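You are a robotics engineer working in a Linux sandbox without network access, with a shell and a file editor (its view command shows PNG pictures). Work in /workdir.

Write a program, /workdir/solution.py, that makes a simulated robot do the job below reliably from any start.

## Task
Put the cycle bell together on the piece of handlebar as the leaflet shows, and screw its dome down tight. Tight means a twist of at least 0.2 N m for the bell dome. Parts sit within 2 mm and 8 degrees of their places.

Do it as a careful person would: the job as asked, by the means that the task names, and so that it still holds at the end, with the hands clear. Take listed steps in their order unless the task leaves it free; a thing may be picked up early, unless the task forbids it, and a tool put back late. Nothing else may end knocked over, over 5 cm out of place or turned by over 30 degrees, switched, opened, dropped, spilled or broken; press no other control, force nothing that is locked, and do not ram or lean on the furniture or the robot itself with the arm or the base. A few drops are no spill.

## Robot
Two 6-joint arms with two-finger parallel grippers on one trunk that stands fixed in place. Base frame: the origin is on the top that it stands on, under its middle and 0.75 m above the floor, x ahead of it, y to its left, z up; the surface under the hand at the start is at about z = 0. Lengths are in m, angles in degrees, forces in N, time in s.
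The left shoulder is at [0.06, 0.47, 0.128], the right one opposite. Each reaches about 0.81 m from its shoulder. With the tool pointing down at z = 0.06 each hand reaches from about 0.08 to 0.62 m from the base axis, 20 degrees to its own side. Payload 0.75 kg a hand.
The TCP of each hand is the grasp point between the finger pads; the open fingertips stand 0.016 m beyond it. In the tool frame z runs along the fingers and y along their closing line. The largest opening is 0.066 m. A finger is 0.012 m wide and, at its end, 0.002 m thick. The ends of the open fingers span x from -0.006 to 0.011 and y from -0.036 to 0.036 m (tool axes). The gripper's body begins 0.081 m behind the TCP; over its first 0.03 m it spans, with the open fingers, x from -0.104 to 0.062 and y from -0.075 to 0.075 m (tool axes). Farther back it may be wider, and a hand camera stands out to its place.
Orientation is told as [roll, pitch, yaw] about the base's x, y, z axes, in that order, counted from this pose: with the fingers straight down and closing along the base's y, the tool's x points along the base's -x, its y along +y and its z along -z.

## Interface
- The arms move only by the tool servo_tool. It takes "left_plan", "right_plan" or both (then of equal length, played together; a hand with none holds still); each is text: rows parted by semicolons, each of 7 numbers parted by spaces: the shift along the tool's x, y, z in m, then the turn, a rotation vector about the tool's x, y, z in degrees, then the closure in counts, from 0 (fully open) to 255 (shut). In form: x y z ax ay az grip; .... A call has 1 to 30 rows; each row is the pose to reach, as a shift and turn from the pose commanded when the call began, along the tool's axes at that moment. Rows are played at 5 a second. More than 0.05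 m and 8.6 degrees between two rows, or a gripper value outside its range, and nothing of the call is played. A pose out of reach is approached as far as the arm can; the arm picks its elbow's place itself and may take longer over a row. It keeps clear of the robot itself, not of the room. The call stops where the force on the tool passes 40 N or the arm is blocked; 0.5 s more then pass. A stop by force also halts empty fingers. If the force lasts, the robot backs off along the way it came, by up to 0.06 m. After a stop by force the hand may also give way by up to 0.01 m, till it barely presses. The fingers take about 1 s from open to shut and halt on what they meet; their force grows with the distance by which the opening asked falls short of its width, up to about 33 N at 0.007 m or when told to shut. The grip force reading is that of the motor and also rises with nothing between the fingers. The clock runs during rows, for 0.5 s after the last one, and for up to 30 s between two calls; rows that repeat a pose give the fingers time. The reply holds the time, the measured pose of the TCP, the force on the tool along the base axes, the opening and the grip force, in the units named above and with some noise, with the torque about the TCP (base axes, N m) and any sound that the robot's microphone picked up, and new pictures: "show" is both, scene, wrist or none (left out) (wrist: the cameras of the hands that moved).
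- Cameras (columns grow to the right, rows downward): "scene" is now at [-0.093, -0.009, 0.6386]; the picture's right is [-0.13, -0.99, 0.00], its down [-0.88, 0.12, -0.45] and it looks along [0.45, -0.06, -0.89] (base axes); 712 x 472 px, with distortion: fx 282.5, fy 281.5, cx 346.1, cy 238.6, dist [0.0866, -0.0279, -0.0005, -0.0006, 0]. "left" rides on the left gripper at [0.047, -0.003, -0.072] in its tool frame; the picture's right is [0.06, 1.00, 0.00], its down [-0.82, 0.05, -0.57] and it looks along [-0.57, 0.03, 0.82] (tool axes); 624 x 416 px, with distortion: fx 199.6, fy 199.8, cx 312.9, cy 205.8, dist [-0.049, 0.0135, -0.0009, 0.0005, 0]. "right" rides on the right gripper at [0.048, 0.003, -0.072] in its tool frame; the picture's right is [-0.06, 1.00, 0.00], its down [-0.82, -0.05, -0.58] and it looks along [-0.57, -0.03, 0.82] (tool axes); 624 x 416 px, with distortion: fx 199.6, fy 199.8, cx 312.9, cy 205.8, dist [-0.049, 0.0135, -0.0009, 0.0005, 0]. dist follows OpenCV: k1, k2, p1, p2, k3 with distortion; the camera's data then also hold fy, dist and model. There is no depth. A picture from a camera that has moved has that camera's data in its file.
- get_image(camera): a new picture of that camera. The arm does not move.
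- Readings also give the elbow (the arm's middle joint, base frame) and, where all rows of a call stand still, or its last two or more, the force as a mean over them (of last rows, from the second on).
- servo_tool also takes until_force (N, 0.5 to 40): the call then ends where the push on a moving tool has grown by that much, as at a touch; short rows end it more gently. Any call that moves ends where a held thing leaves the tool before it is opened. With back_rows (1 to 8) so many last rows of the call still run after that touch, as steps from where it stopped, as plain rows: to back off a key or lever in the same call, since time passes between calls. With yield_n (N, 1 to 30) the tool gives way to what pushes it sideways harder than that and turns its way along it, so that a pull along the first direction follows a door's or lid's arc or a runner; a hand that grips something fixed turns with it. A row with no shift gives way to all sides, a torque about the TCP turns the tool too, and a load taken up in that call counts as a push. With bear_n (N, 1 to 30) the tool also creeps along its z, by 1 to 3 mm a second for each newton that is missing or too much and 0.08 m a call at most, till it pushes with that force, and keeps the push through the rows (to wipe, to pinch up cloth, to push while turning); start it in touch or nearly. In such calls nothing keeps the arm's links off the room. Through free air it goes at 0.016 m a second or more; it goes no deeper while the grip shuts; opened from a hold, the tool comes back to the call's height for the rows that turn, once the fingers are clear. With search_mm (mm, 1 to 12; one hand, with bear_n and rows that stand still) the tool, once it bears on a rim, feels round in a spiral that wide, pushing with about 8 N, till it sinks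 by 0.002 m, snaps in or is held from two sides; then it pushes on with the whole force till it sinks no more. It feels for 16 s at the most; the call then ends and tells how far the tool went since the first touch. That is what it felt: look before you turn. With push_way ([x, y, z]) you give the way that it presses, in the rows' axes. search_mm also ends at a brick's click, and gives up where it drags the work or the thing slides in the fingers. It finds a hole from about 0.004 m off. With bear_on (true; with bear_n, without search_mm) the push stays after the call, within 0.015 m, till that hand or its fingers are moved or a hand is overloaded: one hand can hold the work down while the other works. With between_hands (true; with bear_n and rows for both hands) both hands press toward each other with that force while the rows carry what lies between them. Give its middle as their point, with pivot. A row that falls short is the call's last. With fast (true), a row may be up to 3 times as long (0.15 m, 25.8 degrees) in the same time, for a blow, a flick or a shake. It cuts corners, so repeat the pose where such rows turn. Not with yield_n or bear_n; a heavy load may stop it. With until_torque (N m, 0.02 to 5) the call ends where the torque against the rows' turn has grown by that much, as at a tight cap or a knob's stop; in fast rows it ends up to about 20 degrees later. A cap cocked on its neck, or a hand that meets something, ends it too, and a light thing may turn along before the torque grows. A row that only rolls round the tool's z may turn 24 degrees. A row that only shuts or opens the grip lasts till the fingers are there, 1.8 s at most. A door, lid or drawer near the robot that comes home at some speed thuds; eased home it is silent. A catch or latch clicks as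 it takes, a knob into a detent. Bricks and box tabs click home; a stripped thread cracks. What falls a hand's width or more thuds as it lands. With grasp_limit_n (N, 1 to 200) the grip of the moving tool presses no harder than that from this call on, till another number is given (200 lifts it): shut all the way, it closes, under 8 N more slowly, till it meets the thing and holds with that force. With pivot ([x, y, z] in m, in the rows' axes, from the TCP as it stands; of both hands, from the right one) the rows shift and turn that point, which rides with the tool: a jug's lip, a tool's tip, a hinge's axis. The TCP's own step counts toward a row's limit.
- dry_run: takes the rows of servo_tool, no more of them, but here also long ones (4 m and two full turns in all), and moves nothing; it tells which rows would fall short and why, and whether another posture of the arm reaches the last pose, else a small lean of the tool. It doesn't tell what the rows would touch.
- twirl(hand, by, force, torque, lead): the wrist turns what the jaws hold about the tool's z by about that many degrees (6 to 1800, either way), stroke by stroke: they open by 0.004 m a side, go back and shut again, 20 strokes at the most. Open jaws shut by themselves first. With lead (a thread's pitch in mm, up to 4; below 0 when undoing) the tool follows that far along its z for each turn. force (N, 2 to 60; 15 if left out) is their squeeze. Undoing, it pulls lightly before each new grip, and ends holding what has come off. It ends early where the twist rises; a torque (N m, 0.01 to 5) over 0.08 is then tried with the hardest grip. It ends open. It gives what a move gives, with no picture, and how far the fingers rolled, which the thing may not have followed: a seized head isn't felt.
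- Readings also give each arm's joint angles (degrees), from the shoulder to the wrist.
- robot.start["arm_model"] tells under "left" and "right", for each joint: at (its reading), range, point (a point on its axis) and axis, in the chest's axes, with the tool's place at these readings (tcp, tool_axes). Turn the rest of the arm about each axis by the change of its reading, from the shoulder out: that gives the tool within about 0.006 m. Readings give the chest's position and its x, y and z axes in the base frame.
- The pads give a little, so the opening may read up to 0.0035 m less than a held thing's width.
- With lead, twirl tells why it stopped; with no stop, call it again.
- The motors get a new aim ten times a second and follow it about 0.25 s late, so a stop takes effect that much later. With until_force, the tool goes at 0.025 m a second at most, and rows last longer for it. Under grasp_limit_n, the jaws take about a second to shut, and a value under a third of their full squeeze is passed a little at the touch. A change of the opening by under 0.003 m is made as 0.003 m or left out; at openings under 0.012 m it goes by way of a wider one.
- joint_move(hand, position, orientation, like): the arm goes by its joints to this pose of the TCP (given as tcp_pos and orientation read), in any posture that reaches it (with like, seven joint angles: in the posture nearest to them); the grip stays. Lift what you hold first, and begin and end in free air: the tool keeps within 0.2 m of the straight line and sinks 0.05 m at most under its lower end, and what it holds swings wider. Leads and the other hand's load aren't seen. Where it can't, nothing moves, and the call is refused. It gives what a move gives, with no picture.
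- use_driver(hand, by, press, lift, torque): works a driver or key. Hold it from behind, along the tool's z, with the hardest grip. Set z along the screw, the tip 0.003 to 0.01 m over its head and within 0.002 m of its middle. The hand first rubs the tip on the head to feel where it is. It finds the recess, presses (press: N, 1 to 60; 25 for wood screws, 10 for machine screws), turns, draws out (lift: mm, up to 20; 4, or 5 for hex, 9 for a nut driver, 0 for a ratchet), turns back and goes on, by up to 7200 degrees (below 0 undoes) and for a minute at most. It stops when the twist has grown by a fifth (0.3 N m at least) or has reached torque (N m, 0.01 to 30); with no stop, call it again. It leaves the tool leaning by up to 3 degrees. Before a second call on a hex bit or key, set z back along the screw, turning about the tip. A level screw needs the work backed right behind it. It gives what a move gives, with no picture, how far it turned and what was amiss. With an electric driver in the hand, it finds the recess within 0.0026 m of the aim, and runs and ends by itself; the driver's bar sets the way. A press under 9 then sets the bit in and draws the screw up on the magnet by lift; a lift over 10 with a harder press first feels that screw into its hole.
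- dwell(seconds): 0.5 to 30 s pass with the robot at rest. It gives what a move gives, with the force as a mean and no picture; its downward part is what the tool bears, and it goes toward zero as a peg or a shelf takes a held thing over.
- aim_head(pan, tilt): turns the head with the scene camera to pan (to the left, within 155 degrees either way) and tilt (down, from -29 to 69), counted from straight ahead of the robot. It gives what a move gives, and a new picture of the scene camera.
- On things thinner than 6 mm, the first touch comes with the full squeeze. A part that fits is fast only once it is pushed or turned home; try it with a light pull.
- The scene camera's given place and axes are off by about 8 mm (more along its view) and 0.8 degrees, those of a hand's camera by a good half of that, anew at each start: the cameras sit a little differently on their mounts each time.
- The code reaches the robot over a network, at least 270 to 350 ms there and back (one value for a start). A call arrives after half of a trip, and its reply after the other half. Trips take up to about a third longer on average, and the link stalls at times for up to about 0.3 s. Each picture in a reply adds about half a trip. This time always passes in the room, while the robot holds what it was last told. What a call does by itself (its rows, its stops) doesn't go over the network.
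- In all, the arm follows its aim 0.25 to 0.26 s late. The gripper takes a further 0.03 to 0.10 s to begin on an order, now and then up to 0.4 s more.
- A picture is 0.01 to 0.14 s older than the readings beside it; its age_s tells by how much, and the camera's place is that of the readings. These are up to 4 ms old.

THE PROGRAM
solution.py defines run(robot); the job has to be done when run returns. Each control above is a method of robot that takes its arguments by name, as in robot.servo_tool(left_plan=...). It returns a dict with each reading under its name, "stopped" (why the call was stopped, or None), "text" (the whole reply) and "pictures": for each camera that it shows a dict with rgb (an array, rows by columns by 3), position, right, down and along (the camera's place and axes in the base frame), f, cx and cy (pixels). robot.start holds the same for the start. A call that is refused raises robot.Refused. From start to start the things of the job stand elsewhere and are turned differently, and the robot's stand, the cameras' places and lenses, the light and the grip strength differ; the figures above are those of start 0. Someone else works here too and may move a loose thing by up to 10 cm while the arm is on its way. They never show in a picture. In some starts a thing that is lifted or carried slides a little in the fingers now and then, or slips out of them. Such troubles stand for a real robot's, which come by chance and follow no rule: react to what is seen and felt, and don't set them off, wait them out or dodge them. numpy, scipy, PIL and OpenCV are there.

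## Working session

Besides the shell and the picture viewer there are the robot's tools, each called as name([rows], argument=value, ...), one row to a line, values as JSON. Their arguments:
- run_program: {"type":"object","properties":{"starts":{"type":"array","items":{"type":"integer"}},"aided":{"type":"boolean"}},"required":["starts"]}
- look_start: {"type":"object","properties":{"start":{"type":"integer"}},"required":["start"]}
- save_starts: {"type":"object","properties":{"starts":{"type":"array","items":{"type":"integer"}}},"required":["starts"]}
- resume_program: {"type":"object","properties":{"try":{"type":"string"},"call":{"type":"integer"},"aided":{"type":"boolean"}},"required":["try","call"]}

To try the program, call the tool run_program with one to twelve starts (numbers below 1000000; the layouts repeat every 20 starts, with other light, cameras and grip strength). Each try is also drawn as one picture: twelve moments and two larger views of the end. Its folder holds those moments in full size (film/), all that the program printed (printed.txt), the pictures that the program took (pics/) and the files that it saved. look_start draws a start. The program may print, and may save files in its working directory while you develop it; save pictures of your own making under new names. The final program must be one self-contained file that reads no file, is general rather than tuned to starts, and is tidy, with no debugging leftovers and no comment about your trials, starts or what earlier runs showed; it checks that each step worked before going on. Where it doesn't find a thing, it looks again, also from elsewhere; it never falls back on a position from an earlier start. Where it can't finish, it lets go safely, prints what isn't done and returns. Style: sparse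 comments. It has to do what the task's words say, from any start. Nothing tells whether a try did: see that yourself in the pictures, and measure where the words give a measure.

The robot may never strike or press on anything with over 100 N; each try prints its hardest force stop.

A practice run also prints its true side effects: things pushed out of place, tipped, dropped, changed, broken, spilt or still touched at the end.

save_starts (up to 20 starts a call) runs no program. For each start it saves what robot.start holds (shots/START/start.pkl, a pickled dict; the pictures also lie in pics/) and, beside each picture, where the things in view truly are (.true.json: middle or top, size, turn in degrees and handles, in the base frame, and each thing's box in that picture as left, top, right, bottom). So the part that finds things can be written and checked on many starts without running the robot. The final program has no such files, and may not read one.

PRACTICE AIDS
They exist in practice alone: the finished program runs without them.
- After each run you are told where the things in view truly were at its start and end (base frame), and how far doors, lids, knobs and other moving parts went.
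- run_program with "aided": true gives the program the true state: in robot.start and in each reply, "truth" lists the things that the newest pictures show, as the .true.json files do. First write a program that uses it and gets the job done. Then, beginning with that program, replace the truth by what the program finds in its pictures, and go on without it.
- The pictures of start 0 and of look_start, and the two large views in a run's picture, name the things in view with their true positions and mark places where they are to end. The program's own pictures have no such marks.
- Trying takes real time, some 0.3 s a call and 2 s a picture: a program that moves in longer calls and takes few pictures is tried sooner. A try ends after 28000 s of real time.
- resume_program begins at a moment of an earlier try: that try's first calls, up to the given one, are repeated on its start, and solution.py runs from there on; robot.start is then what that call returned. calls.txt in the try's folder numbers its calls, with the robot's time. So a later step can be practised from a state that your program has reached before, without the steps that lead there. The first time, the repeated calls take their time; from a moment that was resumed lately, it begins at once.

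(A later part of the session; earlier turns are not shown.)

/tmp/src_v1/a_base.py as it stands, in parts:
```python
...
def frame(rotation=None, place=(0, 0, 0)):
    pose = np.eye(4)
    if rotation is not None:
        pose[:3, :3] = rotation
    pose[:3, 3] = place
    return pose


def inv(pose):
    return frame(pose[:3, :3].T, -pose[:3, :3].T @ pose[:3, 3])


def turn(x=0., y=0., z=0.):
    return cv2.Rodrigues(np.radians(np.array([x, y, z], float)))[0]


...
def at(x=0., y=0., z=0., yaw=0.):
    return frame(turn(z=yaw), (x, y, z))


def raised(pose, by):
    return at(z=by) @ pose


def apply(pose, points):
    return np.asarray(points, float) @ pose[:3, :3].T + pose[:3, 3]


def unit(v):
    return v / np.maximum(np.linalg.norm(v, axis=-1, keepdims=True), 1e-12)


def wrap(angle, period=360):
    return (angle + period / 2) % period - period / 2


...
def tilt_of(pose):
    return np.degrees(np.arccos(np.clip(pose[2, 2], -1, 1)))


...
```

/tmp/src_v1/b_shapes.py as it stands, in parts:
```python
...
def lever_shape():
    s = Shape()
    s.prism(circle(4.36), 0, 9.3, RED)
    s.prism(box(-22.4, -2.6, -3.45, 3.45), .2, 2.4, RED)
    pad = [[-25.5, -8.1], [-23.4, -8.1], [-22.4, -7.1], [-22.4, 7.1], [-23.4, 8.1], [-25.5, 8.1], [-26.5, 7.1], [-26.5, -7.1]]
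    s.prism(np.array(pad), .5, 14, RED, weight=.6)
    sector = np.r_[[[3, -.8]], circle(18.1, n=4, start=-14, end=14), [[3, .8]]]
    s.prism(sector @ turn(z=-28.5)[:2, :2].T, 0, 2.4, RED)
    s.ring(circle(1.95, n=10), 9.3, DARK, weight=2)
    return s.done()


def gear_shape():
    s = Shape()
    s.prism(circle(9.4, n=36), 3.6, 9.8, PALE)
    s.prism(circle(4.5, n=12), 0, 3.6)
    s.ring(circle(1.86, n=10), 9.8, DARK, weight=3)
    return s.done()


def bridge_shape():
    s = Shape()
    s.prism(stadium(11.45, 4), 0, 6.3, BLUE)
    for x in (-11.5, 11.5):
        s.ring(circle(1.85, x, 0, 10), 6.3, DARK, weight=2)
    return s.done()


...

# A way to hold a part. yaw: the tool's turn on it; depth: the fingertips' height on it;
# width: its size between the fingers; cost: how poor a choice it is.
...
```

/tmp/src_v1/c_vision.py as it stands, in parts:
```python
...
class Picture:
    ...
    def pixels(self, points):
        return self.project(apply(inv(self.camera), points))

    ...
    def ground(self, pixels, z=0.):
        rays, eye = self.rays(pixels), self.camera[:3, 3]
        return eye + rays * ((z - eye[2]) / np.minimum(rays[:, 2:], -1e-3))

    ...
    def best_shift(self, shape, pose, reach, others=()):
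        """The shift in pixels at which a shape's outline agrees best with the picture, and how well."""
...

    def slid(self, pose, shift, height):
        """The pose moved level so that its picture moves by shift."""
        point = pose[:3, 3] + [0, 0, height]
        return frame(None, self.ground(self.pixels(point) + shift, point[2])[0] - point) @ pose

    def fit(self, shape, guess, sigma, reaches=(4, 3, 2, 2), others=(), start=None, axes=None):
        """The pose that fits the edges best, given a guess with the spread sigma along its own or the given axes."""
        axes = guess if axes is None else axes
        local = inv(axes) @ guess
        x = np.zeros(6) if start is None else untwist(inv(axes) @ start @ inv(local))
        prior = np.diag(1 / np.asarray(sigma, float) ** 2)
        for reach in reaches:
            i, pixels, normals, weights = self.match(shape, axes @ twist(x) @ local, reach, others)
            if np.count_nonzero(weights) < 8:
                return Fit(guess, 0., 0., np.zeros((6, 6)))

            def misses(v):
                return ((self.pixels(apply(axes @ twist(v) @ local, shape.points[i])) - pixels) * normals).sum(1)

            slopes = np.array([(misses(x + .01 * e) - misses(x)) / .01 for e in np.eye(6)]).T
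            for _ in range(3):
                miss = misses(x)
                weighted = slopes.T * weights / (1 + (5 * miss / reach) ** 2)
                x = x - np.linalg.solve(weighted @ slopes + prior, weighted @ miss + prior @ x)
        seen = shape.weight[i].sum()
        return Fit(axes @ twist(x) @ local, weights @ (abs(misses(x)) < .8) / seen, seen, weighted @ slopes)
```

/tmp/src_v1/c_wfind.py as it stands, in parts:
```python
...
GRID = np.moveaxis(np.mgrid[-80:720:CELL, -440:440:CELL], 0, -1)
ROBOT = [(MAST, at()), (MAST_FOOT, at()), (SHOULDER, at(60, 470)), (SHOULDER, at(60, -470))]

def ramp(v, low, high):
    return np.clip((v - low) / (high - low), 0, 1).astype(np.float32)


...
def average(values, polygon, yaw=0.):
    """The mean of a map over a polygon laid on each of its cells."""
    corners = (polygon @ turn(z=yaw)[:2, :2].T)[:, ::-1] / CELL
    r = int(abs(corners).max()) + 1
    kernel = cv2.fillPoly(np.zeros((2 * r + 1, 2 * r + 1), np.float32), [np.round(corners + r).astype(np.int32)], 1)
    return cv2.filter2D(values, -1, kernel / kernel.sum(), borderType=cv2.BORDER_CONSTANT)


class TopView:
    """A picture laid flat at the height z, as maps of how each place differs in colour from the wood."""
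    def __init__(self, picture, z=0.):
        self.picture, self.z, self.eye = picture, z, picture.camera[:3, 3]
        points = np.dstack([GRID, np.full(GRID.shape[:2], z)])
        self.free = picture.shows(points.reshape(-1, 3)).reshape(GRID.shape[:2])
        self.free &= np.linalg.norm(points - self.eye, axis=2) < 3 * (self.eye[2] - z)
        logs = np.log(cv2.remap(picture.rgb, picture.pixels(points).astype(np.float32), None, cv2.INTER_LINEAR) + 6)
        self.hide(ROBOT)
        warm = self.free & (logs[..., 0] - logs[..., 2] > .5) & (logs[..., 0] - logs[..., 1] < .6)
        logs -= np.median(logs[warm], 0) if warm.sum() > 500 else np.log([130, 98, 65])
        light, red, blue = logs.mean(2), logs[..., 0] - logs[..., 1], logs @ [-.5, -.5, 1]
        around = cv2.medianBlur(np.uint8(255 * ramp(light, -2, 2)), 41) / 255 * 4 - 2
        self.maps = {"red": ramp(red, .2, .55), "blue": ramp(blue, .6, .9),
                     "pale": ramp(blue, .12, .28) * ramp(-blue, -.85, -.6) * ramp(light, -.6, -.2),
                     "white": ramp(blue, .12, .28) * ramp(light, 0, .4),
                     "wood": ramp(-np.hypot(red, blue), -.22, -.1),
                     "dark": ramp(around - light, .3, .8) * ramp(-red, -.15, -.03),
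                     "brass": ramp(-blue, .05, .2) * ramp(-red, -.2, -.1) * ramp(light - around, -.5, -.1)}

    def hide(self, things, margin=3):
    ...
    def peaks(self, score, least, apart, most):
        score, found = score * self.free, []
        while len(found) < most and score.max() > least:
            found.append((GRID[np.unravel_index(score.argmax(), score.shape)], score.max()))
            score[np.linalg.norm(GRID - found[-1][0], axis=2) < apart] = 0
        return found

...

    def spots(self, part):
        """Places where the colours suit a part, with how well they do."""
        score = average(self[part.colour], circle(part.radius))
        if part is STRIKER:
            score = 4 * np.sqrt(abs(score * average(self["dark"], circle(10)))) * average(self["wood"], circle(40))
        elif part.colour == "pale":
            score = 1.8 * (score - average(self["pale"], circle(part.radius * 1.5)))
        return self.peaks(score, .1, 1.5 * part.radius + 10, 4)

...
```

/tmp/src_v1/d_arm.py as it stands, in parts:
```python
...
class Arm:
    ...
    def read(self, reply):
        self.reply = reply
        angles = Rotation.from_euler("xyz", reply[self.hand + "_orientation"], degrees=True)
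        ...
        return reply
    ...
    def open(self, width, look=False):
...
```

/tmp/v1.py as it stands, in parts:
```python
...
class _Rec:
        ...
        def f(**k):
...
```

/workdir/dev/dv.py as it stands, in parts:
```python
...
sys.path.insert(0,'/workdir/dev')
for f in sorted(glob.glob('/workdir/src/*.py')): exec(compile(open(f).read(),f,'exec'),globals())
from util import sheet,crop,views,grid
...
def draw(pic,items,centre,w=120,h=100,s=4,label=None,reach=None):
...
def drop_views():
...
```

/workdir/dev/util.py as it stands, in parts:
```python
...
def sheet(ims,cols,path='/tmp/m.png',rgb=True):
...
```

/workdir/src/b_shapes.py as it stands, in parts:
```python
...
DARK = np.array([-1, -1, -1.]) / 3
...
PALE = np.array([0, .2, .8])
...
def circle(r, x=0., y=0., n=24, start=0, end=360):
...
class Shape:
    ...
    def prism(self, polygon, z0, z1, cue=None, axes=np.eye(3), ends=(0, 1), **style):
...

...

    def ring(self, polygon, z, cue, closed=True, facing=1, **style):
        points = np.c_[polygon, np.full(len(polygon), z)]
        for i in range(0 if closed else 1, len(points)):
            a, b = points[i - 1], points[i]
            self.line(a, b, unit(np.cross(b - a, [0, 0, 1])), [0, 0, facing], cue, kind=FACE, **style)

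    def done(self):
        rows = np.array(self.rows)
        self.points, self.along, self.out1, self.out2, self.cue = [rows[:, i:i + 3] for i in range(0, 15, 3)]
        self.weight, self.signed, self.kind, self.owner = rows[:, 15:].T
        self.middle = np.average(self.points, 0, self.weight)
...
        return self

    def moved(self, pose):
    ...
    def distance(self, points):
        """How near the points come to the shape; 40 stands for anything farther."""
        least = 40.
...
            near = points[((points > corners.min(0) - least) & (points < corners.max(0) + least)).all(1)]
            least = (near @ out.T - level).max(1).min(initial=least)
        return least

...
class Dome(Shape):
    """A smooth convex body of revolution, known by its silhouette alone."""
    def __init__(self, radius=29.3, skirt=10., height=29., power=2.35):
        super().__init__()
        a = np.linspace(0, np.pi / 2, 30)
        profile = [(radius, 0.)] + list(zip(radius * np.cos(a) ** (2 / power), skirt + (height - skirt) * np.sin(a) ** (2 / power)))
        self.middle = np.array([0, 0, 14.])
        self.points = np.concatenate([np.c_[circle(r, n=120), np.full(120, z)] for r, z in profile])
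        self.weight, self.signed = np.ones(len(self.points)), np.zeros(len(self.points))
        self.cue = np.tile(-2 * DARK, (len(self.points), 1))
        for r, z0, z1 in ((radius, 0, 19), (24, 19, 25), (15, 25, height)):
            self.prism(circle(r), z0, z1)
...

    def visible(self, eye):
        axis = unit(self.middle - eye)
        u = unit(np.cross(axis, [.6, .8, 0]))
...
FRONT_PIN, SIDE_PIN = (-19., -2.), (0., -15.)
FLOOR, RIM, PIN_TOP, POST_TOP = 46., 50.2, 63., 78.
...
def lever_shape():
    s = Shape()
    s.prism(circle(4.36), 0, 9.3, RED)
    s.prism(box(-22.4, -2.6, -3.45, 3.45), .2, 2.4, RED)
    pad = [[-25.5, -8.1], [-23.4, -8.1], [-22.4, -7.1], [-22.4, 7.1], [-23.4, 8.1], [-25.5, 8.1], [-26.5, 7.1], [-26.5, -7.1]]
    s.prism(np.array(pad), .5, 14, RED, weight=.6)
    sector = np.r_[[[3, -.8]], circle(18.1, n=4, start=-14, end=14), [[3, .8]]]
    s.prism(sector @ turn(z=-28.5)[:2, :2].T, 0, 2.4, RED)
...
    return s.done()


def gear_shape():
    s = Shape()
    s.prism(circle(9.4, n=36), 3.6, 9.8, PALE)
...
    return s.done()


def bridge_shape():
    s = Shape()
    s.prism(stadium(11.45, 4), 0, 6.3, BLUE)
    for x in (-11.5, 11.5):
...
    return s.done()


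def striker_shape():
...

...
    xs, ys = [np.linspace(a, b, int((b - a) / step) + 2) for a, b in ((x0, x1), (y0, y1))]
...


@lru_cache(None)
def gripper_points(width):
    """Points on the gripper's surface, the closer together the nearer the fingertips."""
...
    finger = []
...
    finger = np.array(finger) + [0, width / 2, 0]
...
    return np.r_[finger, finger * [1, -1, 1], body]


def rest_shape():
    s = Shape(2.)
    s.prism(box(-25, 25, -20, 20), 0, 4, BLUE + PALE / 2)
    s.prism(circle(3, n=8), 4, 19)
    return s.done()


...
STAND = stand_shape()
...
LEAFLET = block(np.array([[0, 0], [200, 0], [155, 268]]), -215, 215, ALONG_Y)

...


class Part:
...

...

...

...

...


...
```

```bash
cd /workdir; cp -r src /tmp/src_v1; python3 - <<'E'
import re
p='src/b_shapes.py'; s=open(p).read()
s=s.replace('''        self.middle = np.average(self.points, 0, self.weight)
        return self
''','''        self.middle = np.average(self.points, 0, self.weight)
        self.skin = np.concatenate([self.points] + [corners for _, _, corners in self.solids])
        return self
''')
s=s.replace('''        least = 40.
        for out, level, corners in self.solids:
''','''        least = 40.
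        for out, level, corners in self.solids:
''')
s=s.replace('''            self.prism(circle(r), z0, z1)

    def visible(self, eye):
        axis''','''            self.prism(circle(r), z0, z1)
        self.skin = self.points[::7]

    def visible(self, eye):
        axis''')
s=s.replace('''    def ring(self, polygon, z, cue, closed=True, facing=1, **style):''','''    def hole(self, r, x, z0, z1, weight):
        for z, facing in ((z0, -1), (z1, 1)):
            self.ring(circle(r, x, 0, 10), z, DARK, facing=facing, weight=weight)

    def ring(self, polygon, z, cue, closed=True, facing=1, **style):''')
s=s.replace("    s.ring(circle(1.95, n=10), 9.3, DARK, weight=2)\n","    s.hole(1.95, 0, 0, 9.3, 2)\n")
s=s.replace("    s.prism(circle(4.5, n=12), 0, 3.6)\n    s.ring(circle(1.86, n=10), 9.8, DARK, weight=3)\n","    s.prism(circle(4.5, n=12), 0, 3.6, PALE, ends=(0,), signed=False)\n    s.hole(1.86, 0, 0, 9.8, 3)\n")
s=s.replace("        s.ring(circle(1.85, x, 0, 10), 6.3, DARK, weight=2)\n","        s.hole(1.85, x, 0, 6.3, 2)\n")
a=s.index('@lru_cache(None)\ndef gripper_points'); b=s.index('def rest_shape')
s=s[:a]+'''def slab(z, x0, x1, y0, y1, step, filled=False):
    xs, ys = [np.linspace(a, b, int((b - a) / step) + 2) for a, b in ((x0, x1), (y0, y1))]
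    return [(x, y, z) for x in xs for y in ys if filled or x in (x0, x1) or y in (y0, y1)]


@lru_cache(None)
def gripper_points(width):
    """Points on the gripper's surface, the closer together the nearer the fingertips."""
    sections = np.array([[-81, -27, 27, 5, 42], [-48, -26, 22, 5, 30], [-29.5, -19, 18, 3, 22.5], [15.7, -1.8, 8.4, 0, 2.2]])
    finger = []
    for z in [*np.linspace(15.7, -44, 20), -50, -57, -65, -73]:
        finger += slab(z, *[np.interp(z, sections[:, 0], c) for c in sections.T[1:]], 3.5 if z > -45 else 8)
    finger = np.array(finger) + [0, width / 2, 0]
    body = slab(-80, -105, 63, -76, 76, 10, True) + slab(-66, 36, 64, -18, 18, 8, True)
    body += slab(-95, -105, 63, -76, 76, 15) + slab(-111, -105, 63, -76, 76, 20) + slab(-150, -104, 62, -50, 50, 30)
    return np.r_[finger, finger * [1, -1, 1], body]


'''+s[b:]
a=s.index('# A way to hold a part.')
s=s[:a]+'''# A place to hold a part. x, y, z: its middle; yaw: the tool's turn on it; width: its size between the fingers;
# bite: how far the fingertips reach past it; cost: how poor a choice it is; handle: used only to turn the part.
Grip = namedtuple("Grip", "x y z yaw width bite cost handle", defaults=(0, False))


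class Part:
    """colour, radius: the blob that it makes in a picture; period: the turn after which it looks the same (0: round);
    goal: its pose on the stand; top: the height of its pin; downs: its directions that point down when it lies tipped."""

    def __init__(self, name, shape, colour, radius, period, goal=np.eye(4), top=0., grips=(), downs=()):
        self.name, self.shape, self.colour, self.radius, self.period = name, shape, colour, radius, period
        self.goal, self.entry, self.grips = goal, top - goal[2, 3], grips
        self.twins = [at(yaw=yaw) for yaw in range(0, 360, period or 15)]
        self.rests = [np.eye(4)]
        for down in unit(np.array(downs, float).reshape(-1, 3)):
            pose = frame(turn(*unit(np.cross(down, [0, 0, -1])) * np.degrees(np.arccos(-down[2]))))
            self.rests.append(raised(pose, -self.lowest(pose)))

    def lowest(self, pose):
        return apply(pose, self.shape.skin)[:, 2].min()

    def centre(self, pose):
        return apply(pose, self.shape.middle)

    def headings(self, rest, step):
        """The rest turned in all ways that look different, with the part's middle over the origin."""
        span = (self.period or 1) if tilt_of(rest) < 1 else 360
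        return [at(yaw=yaw) @ at(*-self.centre(rest)[:2]) @ rest for yaw in range(0, span, step)]


LEVER = Part("thumb lever", lever_shape(), "red", 18, 360, at(*FRONT_PIN, FLOOR, -5.8), PIN_TOP,
             [Grip(0, 0, 7, yaw, 8.7, 3, abs(wrap(yaw, 180)) / 40) for yaw in range(0, 360, 20)]
             + [Grip(-24.45, 0, 8, yaw, 4.1 if yaw % 180 else 16.2, 3, .5, True) for yaw in range(0, 360, 90)],
             [(-.112, -.994, 0), (.16, .987, 0), (-1, 0, 0), (.173, 0, .985)])
GEAR = Part("gear wheel", gear_shape(), "pale", 9, 0, at(*SIDE_PIN, FLOOR), PIN_TOP, [Grip(0, 0, 6.7, 0, 18, 3.7)],
            [(.59, 0, -.81), (1, 0, 0), (.001, 0, 1)])
BRIDGE = Part("gear bridge", bridge_shape(), "blue", 8, 180, at(-9.5, -8.5, 56.2, -34.4), PIN_TOP,
              [Grip(0, 0, 3.15, 90, 31, 2.6)] + [Grip(x, 0, 3.15, 0, 8, 2.6, .5 + abs(x) / 8) for x in (0, -8, 8)], [(0, 1, 0)])
STRIKER = Part("striker", striker_shape(), "brass", 20, 180, at(0, 0, 49, 90), POST_TOP,
               [Grip(0, 0, 16.6, 0, 11.5, 3.6), Grip(0, 0, 17.6, 90, 41, 4, .25), Grip(0, 0, 6, 90, 11.5, 3, 1, True)],
               [(0, 1, 0), (.001, 0, 1)])
DOME = Part("dome", Dome(), "pale", 29, 0, at(0, 0, 55.3), 61.3, [Grip(0, 0, 7.5, 0, 58.6, 3.5)])
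REST = Part("striker rest", rest_shape(), "pale", 24, 180)
PARTS = LEVER, GEAR, BRIDGE, STRIKER, DOME


'''
s=s.replace('''        least = 40.
        for out, level, corners in self.solids:
            near''','''        least = 40.
        points = points[((points > self.skin.min(0) - least) & (points < self.skin.max(0) + least)).all(1)]
        for out, level, corners in self.solids if len(points) else ():
            near''')
open(p,'w').write(s)
E
cat > /tmp/a.py <<'E'
exec(open('/workdir/dev/dv.py').read().replace("sorted(glob.glob('/workdir/src/*.py'))","sorted(glob.glob('/workdir/src/[a-c]*.py'))"))
print(len(gripper_points(30)))
D=drop_views(); print(len(D))
ims=[]
for i,(run,name,p,stand,t) in enumerate(D):
    print(i,run,name,[(np.round(np.array(x['centre'])*1000),) for x in t if name in x['name'] and 'rest' not in x['name']] if isinstance(t,list) else t, np.round(p.camera[:3,3]))
E
python3 /tmp/a.py | head -70
```

```text
1644
84
0 102 thumb lever {'name': 'red thumb lever', 'centre': [0.191, 0.041, 0.022], 'size': [0.024, 0.044, 0.015], 'yaw': 10.0, 'tilt': 90, 'foot_top_z': [0.0, 0.044]} [171.  84. 190.]
1 102 thumb lever {'name': 'red thumb lever', 'centre': [0.191, 0.041, 0.022], 'size': [0.024, 0.044, 0.015], 'yaw': 10.0, 'tilt': 90, 'foot_top_z': [0.0, 0.044]} [146.  20. 148.]
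2 102 thumb lever {'name': 'red thumb lever', 'centre': [0.191, 0.041, 0.022], 'size': [0.024, 0.044, 0.015], 'yaw': 10.0, 'tilt': 90, 'foot_top_z': [0.0, 0.044]} [236.  63. 146.]
3 102 gear wheel {'name': 'cream gear wheel', 'centre': [0.401, 0.092, 0.005], 'size': [0.017, 0.017, 0.01], 'yaw': -114.0, 'tilt': 0, 'foot_top_z': [0.0, 0.01]} [363. 123. 175.]
4 102 gear wheel {'name': 'cream gear wheel', 'centre': [0.401, 0.092, 0.005], 'size': [0.017, 0.017, 0.01], 'yaw': -114.0, 'tilt': 0, 'foot_top_z': [0.0, 0.01]} [354.  71. 132.]
5 102 gear wheel {'name': 'cream gear wheel', 'centre': [0.401, 0.092, 0.005], 'size': [0.017, 0.017, 0.01], 'yaw': -114.0, 'tilt': 0, 'foot_top_z': [0.0, 0.01]} [434. 129. 129.]
6 102 gear bridge {'name': 'blue gear bridge', 'centre': [0.251, -0.102, 0.003], 'size': [0.031, 0.008, 0.006], 'yaw': -108.0, 'tilt': 0, 'foot_top_z': [0.0, 0.007]} [ 226. -141.  169.]
7 102 gear bridge {'name': 'blue gear bridge', 'centre': [0.251, -0.102, 0.003], 'size': [0.031, 0.008, 0.006], 'yaw': -108.0, 'tilt': 0, 'foot_top_z': [0.0, 0.007]} [ 292. -124.  128.]
8 102 gear bridge {'name': 'blue gear bridge', 'centre': [0.251, -0.102, 0.003], 'size': [0.031, 0.008, 0.006], 'yaw': -108.0, 'tilt': 0, 'foot_top_z': [0.0, 0.007]} [209. -79. 124.]
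9 102 striker {'name': 'bell striker', 'centre': [0.342, 0.173, 0.011], 'size': [0.041, 0.011, 0.022], 'yaw': 21.0, 'tilt': 0, 'foot_top_z': [0.0, 0.022]} [304. 203. 182.]
10 102 striker {'name': 'bell striker', 'centre': [0.342, 0.173, 0.011], 'size': [0.041, 0.011, 0.022], 'yaw': 21.0, 'tilt': 0, 'foot_top_z': [0.0, 0.022]} [312. 133. 135.]
11 102 striker {'name': 'bell striker', 'centre': [0.342, 0.173, 0.011], 'size': [0.041, 0.011, 0.022], 'yaw': 21.0, 'tilt': 0, 'foot_top_z': [0.0, 0.022]} [372. 213. 134.]
12 102 dome {'name': 'bell dome', 'centre': [0.328, -0.27, 0.015], 'size': [0.059, 0.058, 0.029], 'yaw': 36.0, 'tilt': 0, 'foot_top_z': [0.0, 0.029]} [ 289. -297.  184.]
13 102 dome {'name': 'bell dome', 'centre': [0.328, -0.27, 0.015], 'size': [0.059, 0.058, 0.029], 'yaw': 36.0, 'tilt': 0, 'foot_top_z': [0.0, 0.029]} [ 354. -307.  137.]
14 102 dome {'name': 'bell dome', 'centre': [0.328, -0.27, 0.015], 'size': [0.059, 0.058, 0.029], 'yaw': 36.0, 'tilt': 0, 'foot_top_z': [0.0, 0.029]} [ 300. -231.  136.]
15 103 thumb lever {'name': 'red thumb lever', 'centre': [0.3, 0.073, 0.01], 'size': [0.024, 0.044, 0.015], 'yaw': 180.0, 'tilt': 7, 'foot_top_z': [0.0, 0.02]} [264. 107. 180.]
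16 103 thumb lever {'name': 'red thumb lever', 'centre': [0.3, 0.073, 0.01], 'size': [0.024, 0.044, 0.015], 'yaw': 180.0, 'tilt': 7, 'foot_top_z': [0.0, 0.02]} [263.  36. 136.]
17 103 thumb lever {'name': 'red thumb lever', 'centre': [0.3, 0.073, 0.01], 'size': [0.024, 0.044, 0.015], 'yaw': 180.0, 'tilt': 7, 'foot_top_z': [0.0, 0.02]} [336. 108. 137.]
18 103 gear wheel {'name': 'cream gear wheel', 'centre': [0.321, 0.081, 0.005], 'size': [0.017, 0.017, 0.01], 'yaw': 12.0, 'tilt': 0, 'foot_top_z': [0.0, 0.01]} [284. 115. 176.]
19 103 gear wheel {'name': 'cream gear wheel', 'centre': [0.321, 0.081, 0.005], 'size': [0.017, 0.017, 0.01], 'yaw': 12.0, 'tilt': 0, 'foot_top_z': [0.0, 0.01]} [286.  42. 132.]
20 103 gear wheel {'name': 'cream gear wheel', 'centre': [0.321, 0.081, 0.005], 'size': [0.017, 0.017, 0.01], 'yaw': 12.0, 'tilt': 0, 'foot_top_z': [0.0, 0.01]} [354. 119. 132.]
21 103 gear bridge {'name': 'blue gear bridge', 'centre': [0.193, -0.021, 0.003], 'size': [0.031, 0.008, 0.006], 'yaw': -62.0, 'tilt': 0, 'foot_top_z': [0.0, 0.007]} [168.  23. 172.]
22 103 gear bridge {'name': 'blue gear bridge', 'centre': [0.193, -0.021, 0.003], 'size': [0.031, 0.008, 0.006], 'yaw': -62.0, 'tilt': 0, 'foot_top_z': [0.0, 0.007]} [148. -47. 131.]
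23 103 gear bridge {'name': 'blue gear bridge', 'centre': [0.193, -0.021, 0.003], 'size': [0.031, 0.008, 0.006], 'yaw': -62.0, 'tilt': 0, 'foot_top_z': [0.0, 0.007]} [236.   4. 127.]
24 103 striker {'name': 'bell striker', 'centre': [0.213, -0.149, 0.011], 'size': [0.041, 0.011, 0.022], 'yaw': -153.0, 'tilt': 0, 'foot_top_z': [0.0, 0.022]} [ 195. -192.  185.]
25 103 striker {'name': 'bell striker', 'centre': [0.213, -0.149, 0.011], 'size': [0.041, 0.011, 0.022], 'yaw': -153.0, 'tilt': 0, 'foot_top_z': [0.0, 0.022]} [ 254. -167.  137.]
26 103 striker {'name': 'bell striker', 'centre': [0.213, -0.149, 0.011], 'size': [0.041, 0.011, 0.022], 'yaw': -153.0, 'tilt': 0, 'foot_top_z': [0.0, 0.022]} [ 171. -131.  137.]
27 103 dome {'name': 'bell dome', 'centre': [0.173, -0.152, 0.015], 'size': [0.059, 0.058, 0.029], 'yaw': 118.0, 'tilt': 0, 'foot_top_z': [0.0, 0.029]} [ 159. -196.  190.]
28 103 dome {'name': 'bell dome', 'centre': [0.173, -0.152, 0.015], 'size': [0.059, 0.058, 0.029], 'yaw': 118.0, 'tilt': 0, 'foot_top_z': [0.0, 0.029]} [ 216. -165.  142.]
29 103 dome {'name': 'bell dome', 'centre': [0.173, -0.152, 0.015], 'size': [0.059, 0.058, 0.029], 'yaw': 118.0, 'tilt': 0, 'foot_top_z': [0.0, 0.029]} [ 129. -137.  142.]
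30 106 thumb lever {'name': 'red thumb lever', 'centre': [0.388, -0.008, 0.008], 'size': [0.024, 0.044, 0.015], 'yaw': -18.0, 'tilt': 0, 'foot_top_z': [0.0, 0.015]} [358. -46. 178.]
31 106 thumb lever {'name': 'red thumb lever', 'centre': [0.388, -0.008, 0.008], 'size': [0.024, 0.044, 0.015], 'yaw': -18.0, 'tilt': 0, 'foot_top_z': [0.0, 0.015]} [428. -36. 129.]
32 106 thumb lever {'name': 'red thumb lever', 'centre': [0.388, -0.008, 0.008], 'size': [0.024, 0.044, 0.015], 'yaw': -18.0, 'tilt': 0, 'foot_top_z': [0.0, 0.015]} [336.   2. 147.]
33 106 gear wheel {'name': 'cream gear wheel', 'centre': [0.149, 0.073, 0.005], 'size': [0.017, 0.017, 0.01], 'yaw': -170.0, 'tilt': 0, 'foot_top_z': [0.0, 0.01]} [140.  27. 177.]
34 106 gear wheel {'name': 'cream gear wheel', 'centre': [0.149, 0.073, 0.005], 'size': [0.017, 0.017, 0.01], 'yaw': -170.0, 'tilt': 0, 'foot_top_z': [0.0, 0.01]} [197.  64. 134.]
35 106 gear wheel {'name': 'cream gear wheel', 'centre': [0.149, 0.073, 0.005], 'size': [0.017, 0.017, 0.01], 'yaw': -170.0, 'tilt': 0, 'foot_top_z': [0.0, 0.01]} [102.  81. 131.]
36 106 gear bridge {'name': 'blue gear bridge', 'centre': [0.355, -0.219, 0.003], 'size': [0.031, 0.008, 0.006], 'yaw': -68.0, 'tilt': 0, 'foot_top_z': [0.0, 0.007]} [ 316. -251.  182.]
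37 106 gear bridge {'name': 'blue gear bridge', 'centre': [0.355, -0.219, 0.003], 'size': [0.031, 0.008, 0.006], 'yaw': -68.0, 'tilt': 0, 'foot_top_z': [0.0, 0.007]} [ 386. -256.  131.]
38 106 gear bridge {'name': 'blue gear bridge', 'centre': [0.355, -0.219, 0.003], 'size': [0.031, 0.008, 0.006], 'yaw': -68.0, 'tilt': 0, 'foot_top_z': [0.0, 0.007]} [ 323. -183.  129.]
39 106 striker {'name': 'bell striker', 'centre': [0.047, -0.071, 0.011], 'size': [0.041, 0.011, 0.022], 'yaw': -83.0, 'tilt': 180, 'foot_top_z': [0.0, 0.022]} [  52. -184.  176.]
40 106 striker {'name': 'bell striker', 'centre': [0.047, -0.071, 0.011], 'size': [0.041, 0.011, 0.022], 'yaw': -83.0, 'tilt': 180, 'foot_top_z': [0.0, 0.022]} [ 100. -122.  154.]
41 106 striker {'name': 'bell striker', 'centre': [0.047, -0.071, 0.011], 'size': [0.041, 0.011, 0.022], 'yaw': -83.0, 'tilt': 180, 'foot_top_z': [0.0, 0.022]} [   1. -125.  153.]
42 106 dome {'name': 'bell dome', 'centre': [0.345, -0.306, 0.015], 'size': [0.059, 0.058, 0.029], 'yaw': -141.0, 'tilt': 0, 'foot_top_z': [0.0, 0.029]} [ 301. -331.  192.]
43 106 dome {'name': 'bell dome', 'centre': [0.345, -0.306, 0.015], 'size': [0.059, 0.058, 0.029], 'yaw': -141.0, 'tilt': 0, 'foot_top_z': [0.0, 0.029]} [ 369. -348.  144.]
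44 106 dome {'name': 'bell dome', 'centre': [0.345, -0.306, 0.015], 'size': [0.059, 0.058, 0.029], 'yaw': -141.0, 'tilt': 0, 'foot_top_z': [0.0, 0.029]} [ 321. -263.  144.]
45 111 thumb lever {'name': 'red thumb lever', 'centre': [0.295, 0.266, 0.008], 'size': [0.024, 0.044, 0.015], 'yaw': -113.0, 'tilt': 0, 'foot_top_z': [0.0, 0.015]} [262. 296. 177.]
46 111 thumb lever {'name': 'red thumb lever', 'centre': [0.295, 0.266, 0.008], 'size': [0.024, 0.044, 0.015], 'yaw': -113.0, 'tilt': 0, 'foot_top_z': [0.0, 0.015]} [265. 231. 132.]
47 111 thumb lever {'name': 'red thumb lever', 'centre': [0.295, 0.266, 0.008], 'size': [0.024, 0.044, 0.015], 'yaw': -113.0, 'tilt': 0, 'foot_top_z': [0.0, 0.015]} [325. 302. 132.]
48 111 gear wheel {'name': 'cream gear wheel', 'centre': [0.211, -0.115, 0.005], 'size': [0.017, 0.017, 0.01], 'yaw': 27.0, 'tilt': 0, 'foot_top_z': [0.0, 0.01]} [191. -42. 172.]
49 111 gear wheel {'name': 'cream gear wheel', 'centre': [0.211, -0.115, 0.005], 'size': [0.017, 0.017, 0.01], 'yaw': 27.0, 'tilt': 0, 'foot_top_z': [0.0, 0.01]} [ 161. -104.  135.]
50 111 gear wheel {'name': 'cream gear wheel', 'centre': [0.211, -0.115, 0.005], 'size': [0.017, 0.017, 0.01], 'yaw': 27.0, 'tilt': 0, 'foot_top_z': [0.0, 0.01]} [249. -82. 144.]
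51 111 striker {'name': 'bell striker', 'centre': [0.172, 0.095, 0.011], 'size': [0.041, 0.011, 0.022], 'yaw': 82.0, 'tilt': 0, 'foot_top_z': [0.0, 0.022]} [158. 139. 179.]
52 111 striker {'name': 'bell striker', 'centre': [0.172, 0.095, 0.011], 'size': [0.041, 0.011, 0.022], 'yaw': 82.0, 'tilt': 0, 'foot_top_z': [0.0, 0.022]} [128.  80. 133.]
53 111 striker {'name': 'bell striker', 'centre': [0.172, 0.095, 0.011], 'size': [0.041, 0.011, 0.022], 'yaw': 82.0, 'tilt': 0, 'foot_top_z': [0.0, 0.022]} [215. 109. 136.]
54 111 dome {'name': 'bell dome', 'centre': [0.026, 0.152, 0.015], 'size': [0.059, 0.058, 0.029], 'yaw': 37.0, 'tilt': 0, 'foot_top_z': [0.0, 0.029]} [ 32. 199. 183.]
55 111 dome {'name': 'bell dome', 'centre': [0.026, 0.152, 0.015], 'size': [0.059, 0.058, 0.029], 'yaw': 37.0, 'tilt': 0, 'foot_top_z': [0.0, 0.029]} [-21. 155. 139.]
56 111 dome {'name': 'bell dome', 'centre': [0.026, 0.152, 0.015], 'size': [0.059, 0.058, 0.029], 'yaw': 37.0, 'tilt': 0, 'foot_top_z': [0.0, 0.029]} [ 72. 149. 140.]
57 115 gear wheel {'name': 'cream gear wheel', 'centre': [0.376, 0.108, 0.005], 'size': [0.017, 0.017, 0.01], 'yaw': -126.0, 'tilt': 0, 'foot_top_z': [0.0, 0.01]} [343. 144. 176.]
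58 115 gear wheel {'name': 'cream gear wheel', 'centre': [0.376, 0.108, 0.005], 'size': [0.017, 0.017, 0.01], 'yaw': -126.0, 'tilt': 0, 'foot_top_z': [0.0, 0.01]} [341.  71. 137.]
59 115 gear wheel {'name': 'cream gear wheel', 'centre': [0.376, 0.108, 0.005], 'size': [0.017, 0.017, 0.01], 'yaw': -126.0, 'tilt': 0, 'foot_top_z': [0.0, 0.01]} [412. 144. 135.]
60 115 gear bridge {'name': 'blue gear bridge', 'centre': [0.299, -0.086, 0.003], 'size': [0.031, 0.008, 0.006], 'yaw': -48.0, 'tilt': 0, 'foot_top_z': [0.0, 0.007]} [ 272. -115.  154.]
61 115 gear bridge {'name': 'blue gear bridge', 'centre': [0.299, -0.086, 0.003], 'size': [0.031, 0.008, 0.006], 'yaw': -48.0, 'tilt': 0, 'foot_top_z': [0.0, 0.007]} [ 327. -110.  114.]
62 115 gear bridge {'name': 'blue gear bridge', 'centre': [0.299, -0.086, 0.003], 'size': [0.031, 0.008, 0.006], 'yaw': -48.0, 'tilt': 0, 'foot_top_z': [0.0, 0.007]} [269. -60. 107.]
63 115 striker {'name': 'bell striker', 'centre': [0.237, -0.066, 0.011], 'size': [0.041, 0.011, 0.022], 'yaw': -18.0, 'tilt': 0, 'foot_top_z': [0.0, 0.022]} [217. -20. 186.]
64 115 striker {'name': 'bell striker', 'centre': [0.237, -0.066, 0.011], 'size': [0.041, 0.011, 0.022], 'yaw': -18.0, 'tilt': 0, 'foot_top_z': [0.0, 0.022]} [190. -85. 142.]
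65 115 striker {'name': 'bell striker', 'centre': [0.237, -0.066, 0.011], 'size': [0.041, 0.011, 0.022], 'yaw': -18.0, 'tilt': 0, 'foot_top_z': [0.0, 0.022]} [282. -47. 134.]
66 115 dome {'name': 'bell dome', 'centre': [0.205, 0.067, 0.015], 'size': [0.059, 0.058, 0.029], 'yaw': -13.0, 'tilt': 0, 'foot_top_z': [0.0, 0.029]} [183. 112. 190.]
67 115 dome {'name': 'bell dome', 'centre': [0.205, 0.067, 0.015], 'size': [0.059, 0.058, 0.029], 'yaw': -13.0, 'tilt': 0, 'foot_top_z': [0.0, 0.029]} [160.  47. 143.]
```

```bash
cd /workdir; python3 - <<'E'
p='src/c_vision.py'; s=open(p).read()
s=s.replace('''        """The pose that fits the edges best, given a guess with the spread sigma along its own or the given axes."""''','''        """The pose that fits the edges best, given a guess and its spread (or covariance) along its own or the given axes."""''')
s=s.replace('''        prior = np.diag(1 / np.asarray(sigma, float) ** 2)
''','''        prior = np.linalg.inv(sigma if np.ndim(sigma) == 2 else np.diag(np.square(sigma)))
''')
s=s.replace('''    def slid(self, pose, shift, height):
        """The pose moved level so that its picture moves by shift."""
        point = pose[:3, 3] + [0, 0, height]
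        return frame(None, self.ground(self.pixels(point) + shift, point[2])[0] - point) @ pose
''','''    def lined_up(self, shape, pose, reach, others=()):
        """The pose moved level to where the shape's outline agrees best with the picture, and how well it does."""
        shift, score = self.best_shift(shape, pose, reach, others)
        point = apply(pose, shape.middle)
        return frame(None, self.ground(self.pixels(point) + shift, point[2])[0] - point) @ pose, score
''')
open(p,'w').write(s)
p='src/c_wfind.py'; s=open(p).read()
s=s.replace('''"red": ramp(red, .2, .55), "blue": ramp(blue, .6, .9),''','''"red": ramp(red, .08, .2) * ramp(logs @ [1, -2, 1], .25, .55), "blue": ramp(blue, .6, .9), "vivid": ramp(blue, 1.05, 1.4),''')
a=s.index('    def spots(self, part):')
s=s[:a]+'''    def spots(self, part, fallen=False):
        """Places where the colours suit a part, with how well they do."""
        score = average(self[part.colour], circle(part.radius))
        if part is STRIKER:
            dark = average(self["dark"], circle(10))
            score = 4 * np.sqrt(abs(score * dark)) * average(self["wood"], circle(40))
            if fallen:
                score = np.maximum(score, dark - average(self["dark"], circle(28)))
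        elif part is BRIDGE and fallen:
            score = np.maximum(average(self["vivid"], circle(8)), score - average(self["blue"], circle(20)))
        elif part.colour == "pale":
            score = 1.8 * (score - average(self["pale"], circle(part.radius * 1.5)))
        return self.peaks(score * (2 if part is LEVER else 1), .1, 1.5 * part.radius + 10, 4 + 2 * fallen)

    def fits(self, part, others, stand=None):
        """A part fitted at each place that has its colours, with a mark for how likely it is there.
        With the stand's pose given, the part is one that fell: it may lie tipped, or on the stand."""
        found = []
        for spot, colour in self.spots(part, stand is not None):
            fits = lying(self.picture, part, np.r_[spot, self.z], others, stand)
            fit = max(fits, key=evidence)
            found.append((fit.quality * min(1, colour / .7), part, fit))
        return found


def evidence(fit):
    return fit.seen * (fit.quality - .2)


def level_axes(shape, pose):
    return frame(None, apply(pose, shape.middle))


def search(picture, shape, guesses, spread, others=()):
    """The best fit of a shape that lies within spread of one of several guesses."""
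    distance = np.linalg.norm(apply(guesses[0], shape.middle) - picture.camera[:3, 3])
    reach = int(np.clip(spread * picture.focal[0] / distance, 3, 30))
    starts = sorted([picture.lined_up(shape, guess, reach, others) for guess in guesses], key=lambda t: -t[1])
    fits = [picture.fit(shape, start, (15, 15, .3, .1, .1, 10), (3, 2, 2, 2), others, axes=level_axes(shape, start)) for start, _ in starts[:3]]
    return max(fits, key=lambda f: f.quality)


def lying(picture, part, point, others, stand=None):
    """Fits of a part that is seen toward a point: upright on the table or, given the stand, in each way that it may lie."""
    fits = []
    for level, reach in SUPPORTS if stand is not None else SUPPORTS[:1]:
        for rest in part.rests if stand is not None else part.rests[:1]:
            spot = picture.ground(picture.pixels(point), level + part.centre(rest)[2])[0]
            if reach is None or (abs(apply(inv(stand), spot)[:2]) < reach).all():
                fits.append(search(picture, part.shape, [at(*spot[:2], level) @ pose for pose in part.headings(rest, 12)], 14, others))
    return fits


def identify(pictures, part, point, others, stand):
    """The pose of a fallen part that suits several pictures best: resting flat or, if much likelier, leaning on something."""
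    found = []
    for k, first in enumerate(pictures):
        for start in lying(first, part, point, others, stand):
            for sigma, trust in (((3, 3, 1, .5, .5, 5), 1.), ((3, 3, 4, 15, 15, 8), .8)):
                pose, spread, fits = start.pose, np.diag(np.square(sigma)), []
                for picture in pictures[k:] + pictures[:k]:
                    fits.append(picture.fit(part.shape, pose, spread, (5, 4, 3, 2, 2), others, axes=level_axes(part.shape, pose)))
                    pose = fits[-1].pose
                    spread = np.linalg.inv(np.linalg.inv(spread) + fits[-1].information) + np.diag([1, 1, 1, 1, 1, 1.])
                found.append((trust * sum(map(evidence, fits)), min(f.quality for f in fits), pose))
    return max(found, key=lambda f: f[0])[1:]


def survey(picture, parts, others, fallen=(), stand=None):
    """Where a picture shows the parts: marks and poses for each, the likeliest first."""
    view = TopView(picture, 6.)
    view.hide([thing for thing in others if thing[0] is LEAFLET])
    fits = [f for part in parts if part in fallen for f in view.fits(part, others, stand)]
    view.hide(others)
    fits += [f for part in parts if part not in fallen for f in view.fits(part, others)]
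    found, taken = {part: [] for part in parts}, []
    for mark, part, fit in sorted(fits, key=lambda f: -f[0]):
        middle = part.centre(fit.pose)
        if mark > .15 and all(np.linalg.norm(middle - place) > .8 * max(radius, part.radius) for place, radius in taken):
            if not found[part]:
                taken.append((middle, part.radius))
            found[part].append((mark, fit.pose))
    return found


'''
s=s.replace('''ROBOT = [''','''# What a fallen part may lie on: its height, and its half size about the stand's middle.
SUPPORTS = (0, None), (3.8, (30, 74)), (FLOOR + 2, (30, 30))
ROBOT = [''')
open(p,'w').write(s)
E
cat > /tmp/a.py <<'E'
exec(open('/workdir/dev/dv.py').read().replace("sorted(glob.glob('/workdir/src/*.py'))","sorted(glob.glob('/workdir/src/[a-c]*.py'))"))
import time
from multiprocessing import Pool
D=drop_views(); P={p.name:p for p in PARTS}
def one(i):
    run,name,p,stand,t=D[i]; part=P[name]; t0=time.time()
    O=[(STAND,stand)]
    F=survey(p,[part],O,[part],stand)[part]
    if not F: return (i,run,name,'NOT FOUND'),[]
    pics=[D[i+1][2],D[i+2][2]]
    q,pose=identify(pics,part,part.centre(F[0][1]),O,stand)
    txt=(i,run,name,'true tilt',t['tilt'],'| one view %d mark %.2f n=%d'%(tilt_of(F[0][1]),F[0][0],len(F)),'| two: tilt %d q %.2f low %.1f'%(tilt_of(pose),q,part.lowest(pose)),'err %d'%np.linalg.norm(part.centre(pose)[:2]-np.array(t['centre'][:2])*1000),'%.0fs'%(time.time()-t0))
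    return txt,([draw(x,[(part.shape,pose)],part.centre(pose),90,90,3,str(i)) for x in pics] if t['tilt']>3 or tilt_of(pose)>6 else [])
with Pool(2) as Q: out=Q.map(one,[i for i in range(0,len(D),3) if D[i][1]!='dome'])
for t,_ in out: print(*t)
sheet([m for _,ms in out for m in ms],6)
E
OMP_NUM_THREADS=1 OPENBLAS_NUM_THREADS=1 python3 /tmp/a.py
```

```text
0 102 thumb lever true tilt 90 | one view 90 mark 0.38 n=1 | two: tilt 90 q 0.62 low -0.4 err 5 4s
3 102 gear wheel true tilt 0 | one view 0 mark 0.90 n=6 | two: tilt 0 q 0.84 low -0.4 err 1 3s
6 102 gear bridge true tilt 0 | one view 0 mark 0.62 n=4 | two: tilt 0 q 0.00 low 0.0 err 31 2s
9 102 striker true tilt 0 | one view 0 mark 0.55 n=6 | two: tilt 0 q 0.54 low -0.6 err 1 4s
15 103 thumb lever true tilt 7 | one view 0 mark 0.69 n=2 | two: tilt 1 q 0.66 low 1.1 err 9 7s
18 103 gear wheel true tilt 0 | one view 0 mark 0.91 n=5 | two: tilt 0 q 0.89 low -0.4 err 8 3s
21 103 gear bridge true tilt 0 | one view 0 mark 0.59 n=3 | two: tilt 0 q 0.88 low -1.1 err 8 2s
24 103 striker true tilt 0 | one view 0 mark 0.54 n=1 | two: tilt 0 q 0.52 low -0.7 err 4 5s
30 106 thumb lever true tilt 0 | one view 0 mark 0.67 n=1 | two: tilt 0 q 0.67 low -0.2 err 5 5s
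33 106 gear wheel true tilt 0 | one view 0 mark 0.82 n=5 | two: tilt 0 q 0.79 low -0.2 err 3 3s
36 106 gear bridge true tilt 0 | one view 0 mark 0.57 n=2 | two: tilt 0 q 0.90 low -0.8 err 5 2s
39 106 striker true tilt 180 | one view 90 mark 0.31 n=4 | two: tilt 89 q 0.00 low 3.8 err 250 4s
45 111 thumb lever true tilt 0 | one view 0 mark 0.79 n=2 | two: tilt 0 q 0.70 low 1.7 err 5 6s
48 111 gear wheel true tilt 0 | one view 0 mark 0.97 n=5 | two: tilt 0 q 0.88 low -1.3 err 4 3s
51 111 striker true tilt 0 | one view 0 mark 0.60 n=2 | two: tilt 0 q 0.57 low -0.6 err 5 3s
57 115 gear wheel true tilt 0 | one view 0 mark 0.96 n=3 | two: tilt 0 q 0.74 low -0.4 err 7 3s
60 115 gear bridge true tilt 0 | one view 0 mark 0.47 n=2 | two: tilt 0 q 0.91 low 0.1 err 11 2s
63 115 striker true tilt 0 | one view 0 mark 0.50 n=4 | two: tilt 0 q 0.51 low -1.4 err 6 4s
69 118 thumb lever true tilt 90 | one view 89 mark 0.58 n=1 | two: tilt 91 q 0.62 low -0.5 err 5 5s
72 118 gear wheel true tilt 180 | one view 179 mark 0.71 n=6 | two: tilt 179 q 0.70 low -0.5 err 1 3s
75 118 gear bridge true tilt 0 | one view 0 mark 0.60 n=4 | two: tilt 0 q 0.91 low -0.5 err 1 2s
78 118 striker true tilt 90 | one view 89 mark 0.33 n=1 | two: tilt 90 q 0.41 low -0.7 err 3 4s
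```

View /tmp/m.png

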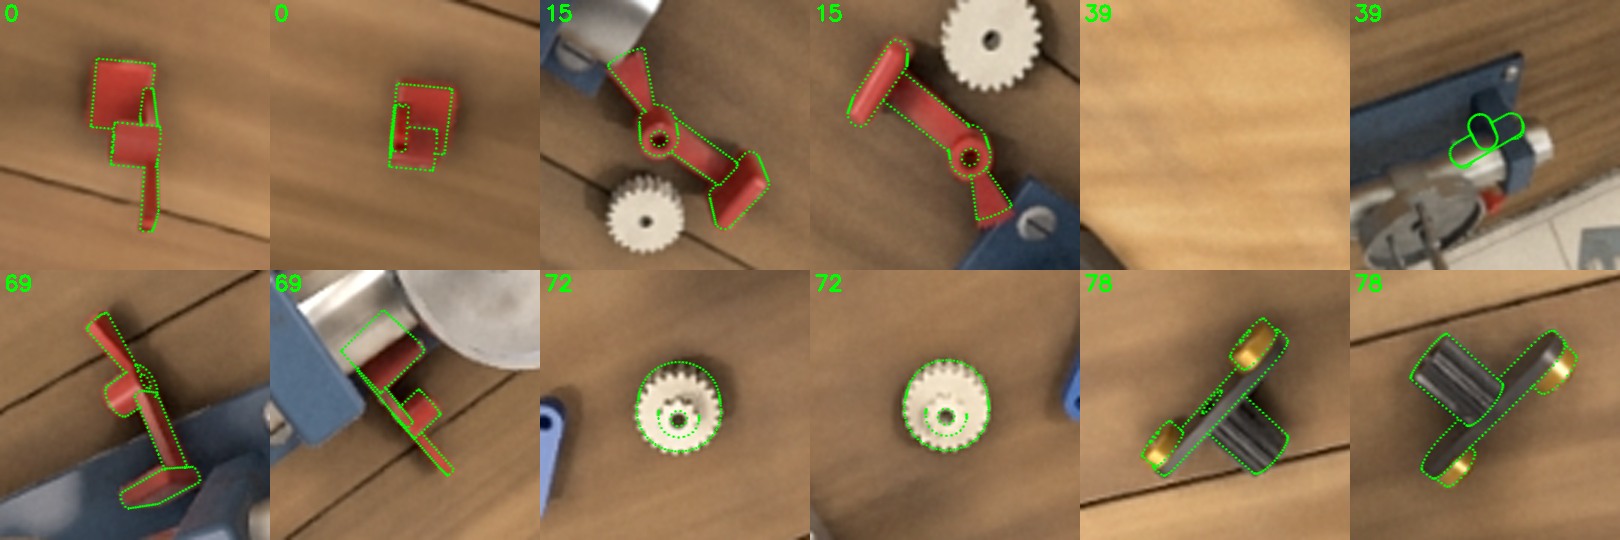

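```bash
cd /workdir; python3 - <<'E'
p='src/c_wfind.py'; s=open(p).read()
s=s.replace('''"dark": ramp(around - light, .3, .8) * ramp(-red, -.15, -.03),''','''"dark": ramp(around - light, .3, .8) * ramp(-red, -.15, -.03) * ramp(-blue, -.9, -.7),''')
open(p,'w').write(s)
E
cat > /tmp/a.py <<'E'
exec(open('/workdir/dev/dv.py').read().replace("sorted(glob.glob('/workdir/src/*.py'))","sorted(glob.glob('/workdir/src/[a-c]*.py'))"))
D=drop_views(); P={p.name:p for p in PARTS}
ims=[]
for i in (6,39):
    run,name,p,stand,t=D[i]; part=P[name]
    v=TopView(p,6.); print(t['centre'],[(s,round(float(c),2)) for s,c in v.spots(part,True)])
    F=v.fits(part,[(STAND,stand)],stand)
    print([(round(m,2),round(f.quality,2),round(f.seen),part.centre(f.pose).round(),round(tilt_of(f.pose))) for m,_,f in F])
    ims.append(draw(p,[(part.shape,f.pose) for _,_,f in F],np.array(t['centre'])*1000,400,300,2))
sheet(ims,2)
E
python3 /tmp/a.py
```

```text
[0.251, -0.102, 0.003] [(array([ 266., -102.]), 0.44), (array([602., 112.]), 0.32), (array([326., -22.]), 0.32), (array([384.,  10.]), 0.29), (array([330.,  72.]), 0.26), (array([588.,  94.]), 0.24)]
[(np.float64(0.62), np.float64(0.98), 123, array([ 267., -102.,    3.]), 0), (np.float64(0.15), np.float64(0.33), 123, array([608., 129.,   4.]), 90), (np.float64(0.11), np.float64(0.24), 62, array([327., -36.,   3.]), 0), (np.float64(0.2), np.float64(0.5), 48, array([388.,  14.,   3.]), 0), (np.float64(0.21), np.float64(0.57), 36, array([337.,  83.,   8.]), 90), (np.float64(0.08), np.float64(0.25), 123, array([607., 124.,   3.]), 0)]
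[0.047, -0.071, 0.011] [(array([ 40., -72.]), 0.52), (array([-52., 232.]), 0.43), (array([276., -26.]), 0.43), (array([362., -14.]), 0.34), (array([-28., 172.]), 0.29), (array([-16., 214.]), 0.19)]
[(np.float64(0.21), np.float64(0.28), 121, array([ 44., -78.,   6.]), 180), (np.float64(0.16), np.float64(0.26), 129, array([-50., 231.,   6.]), 180), (np.float64(0.25), np.float64(0.4), 4, array([287., -23.,  10.]), 90), (np.float64(0.17), np.float64(0.35), 91, array([269., -66.,  54.]), 90), (np.float64(0.08), np.float64(0.19), 127, array([-27., 176.,   6.]), 90), (np.float64(0.09), np.float64(0.35), 130, array([  1., 174.,   6.]), 90)]
```

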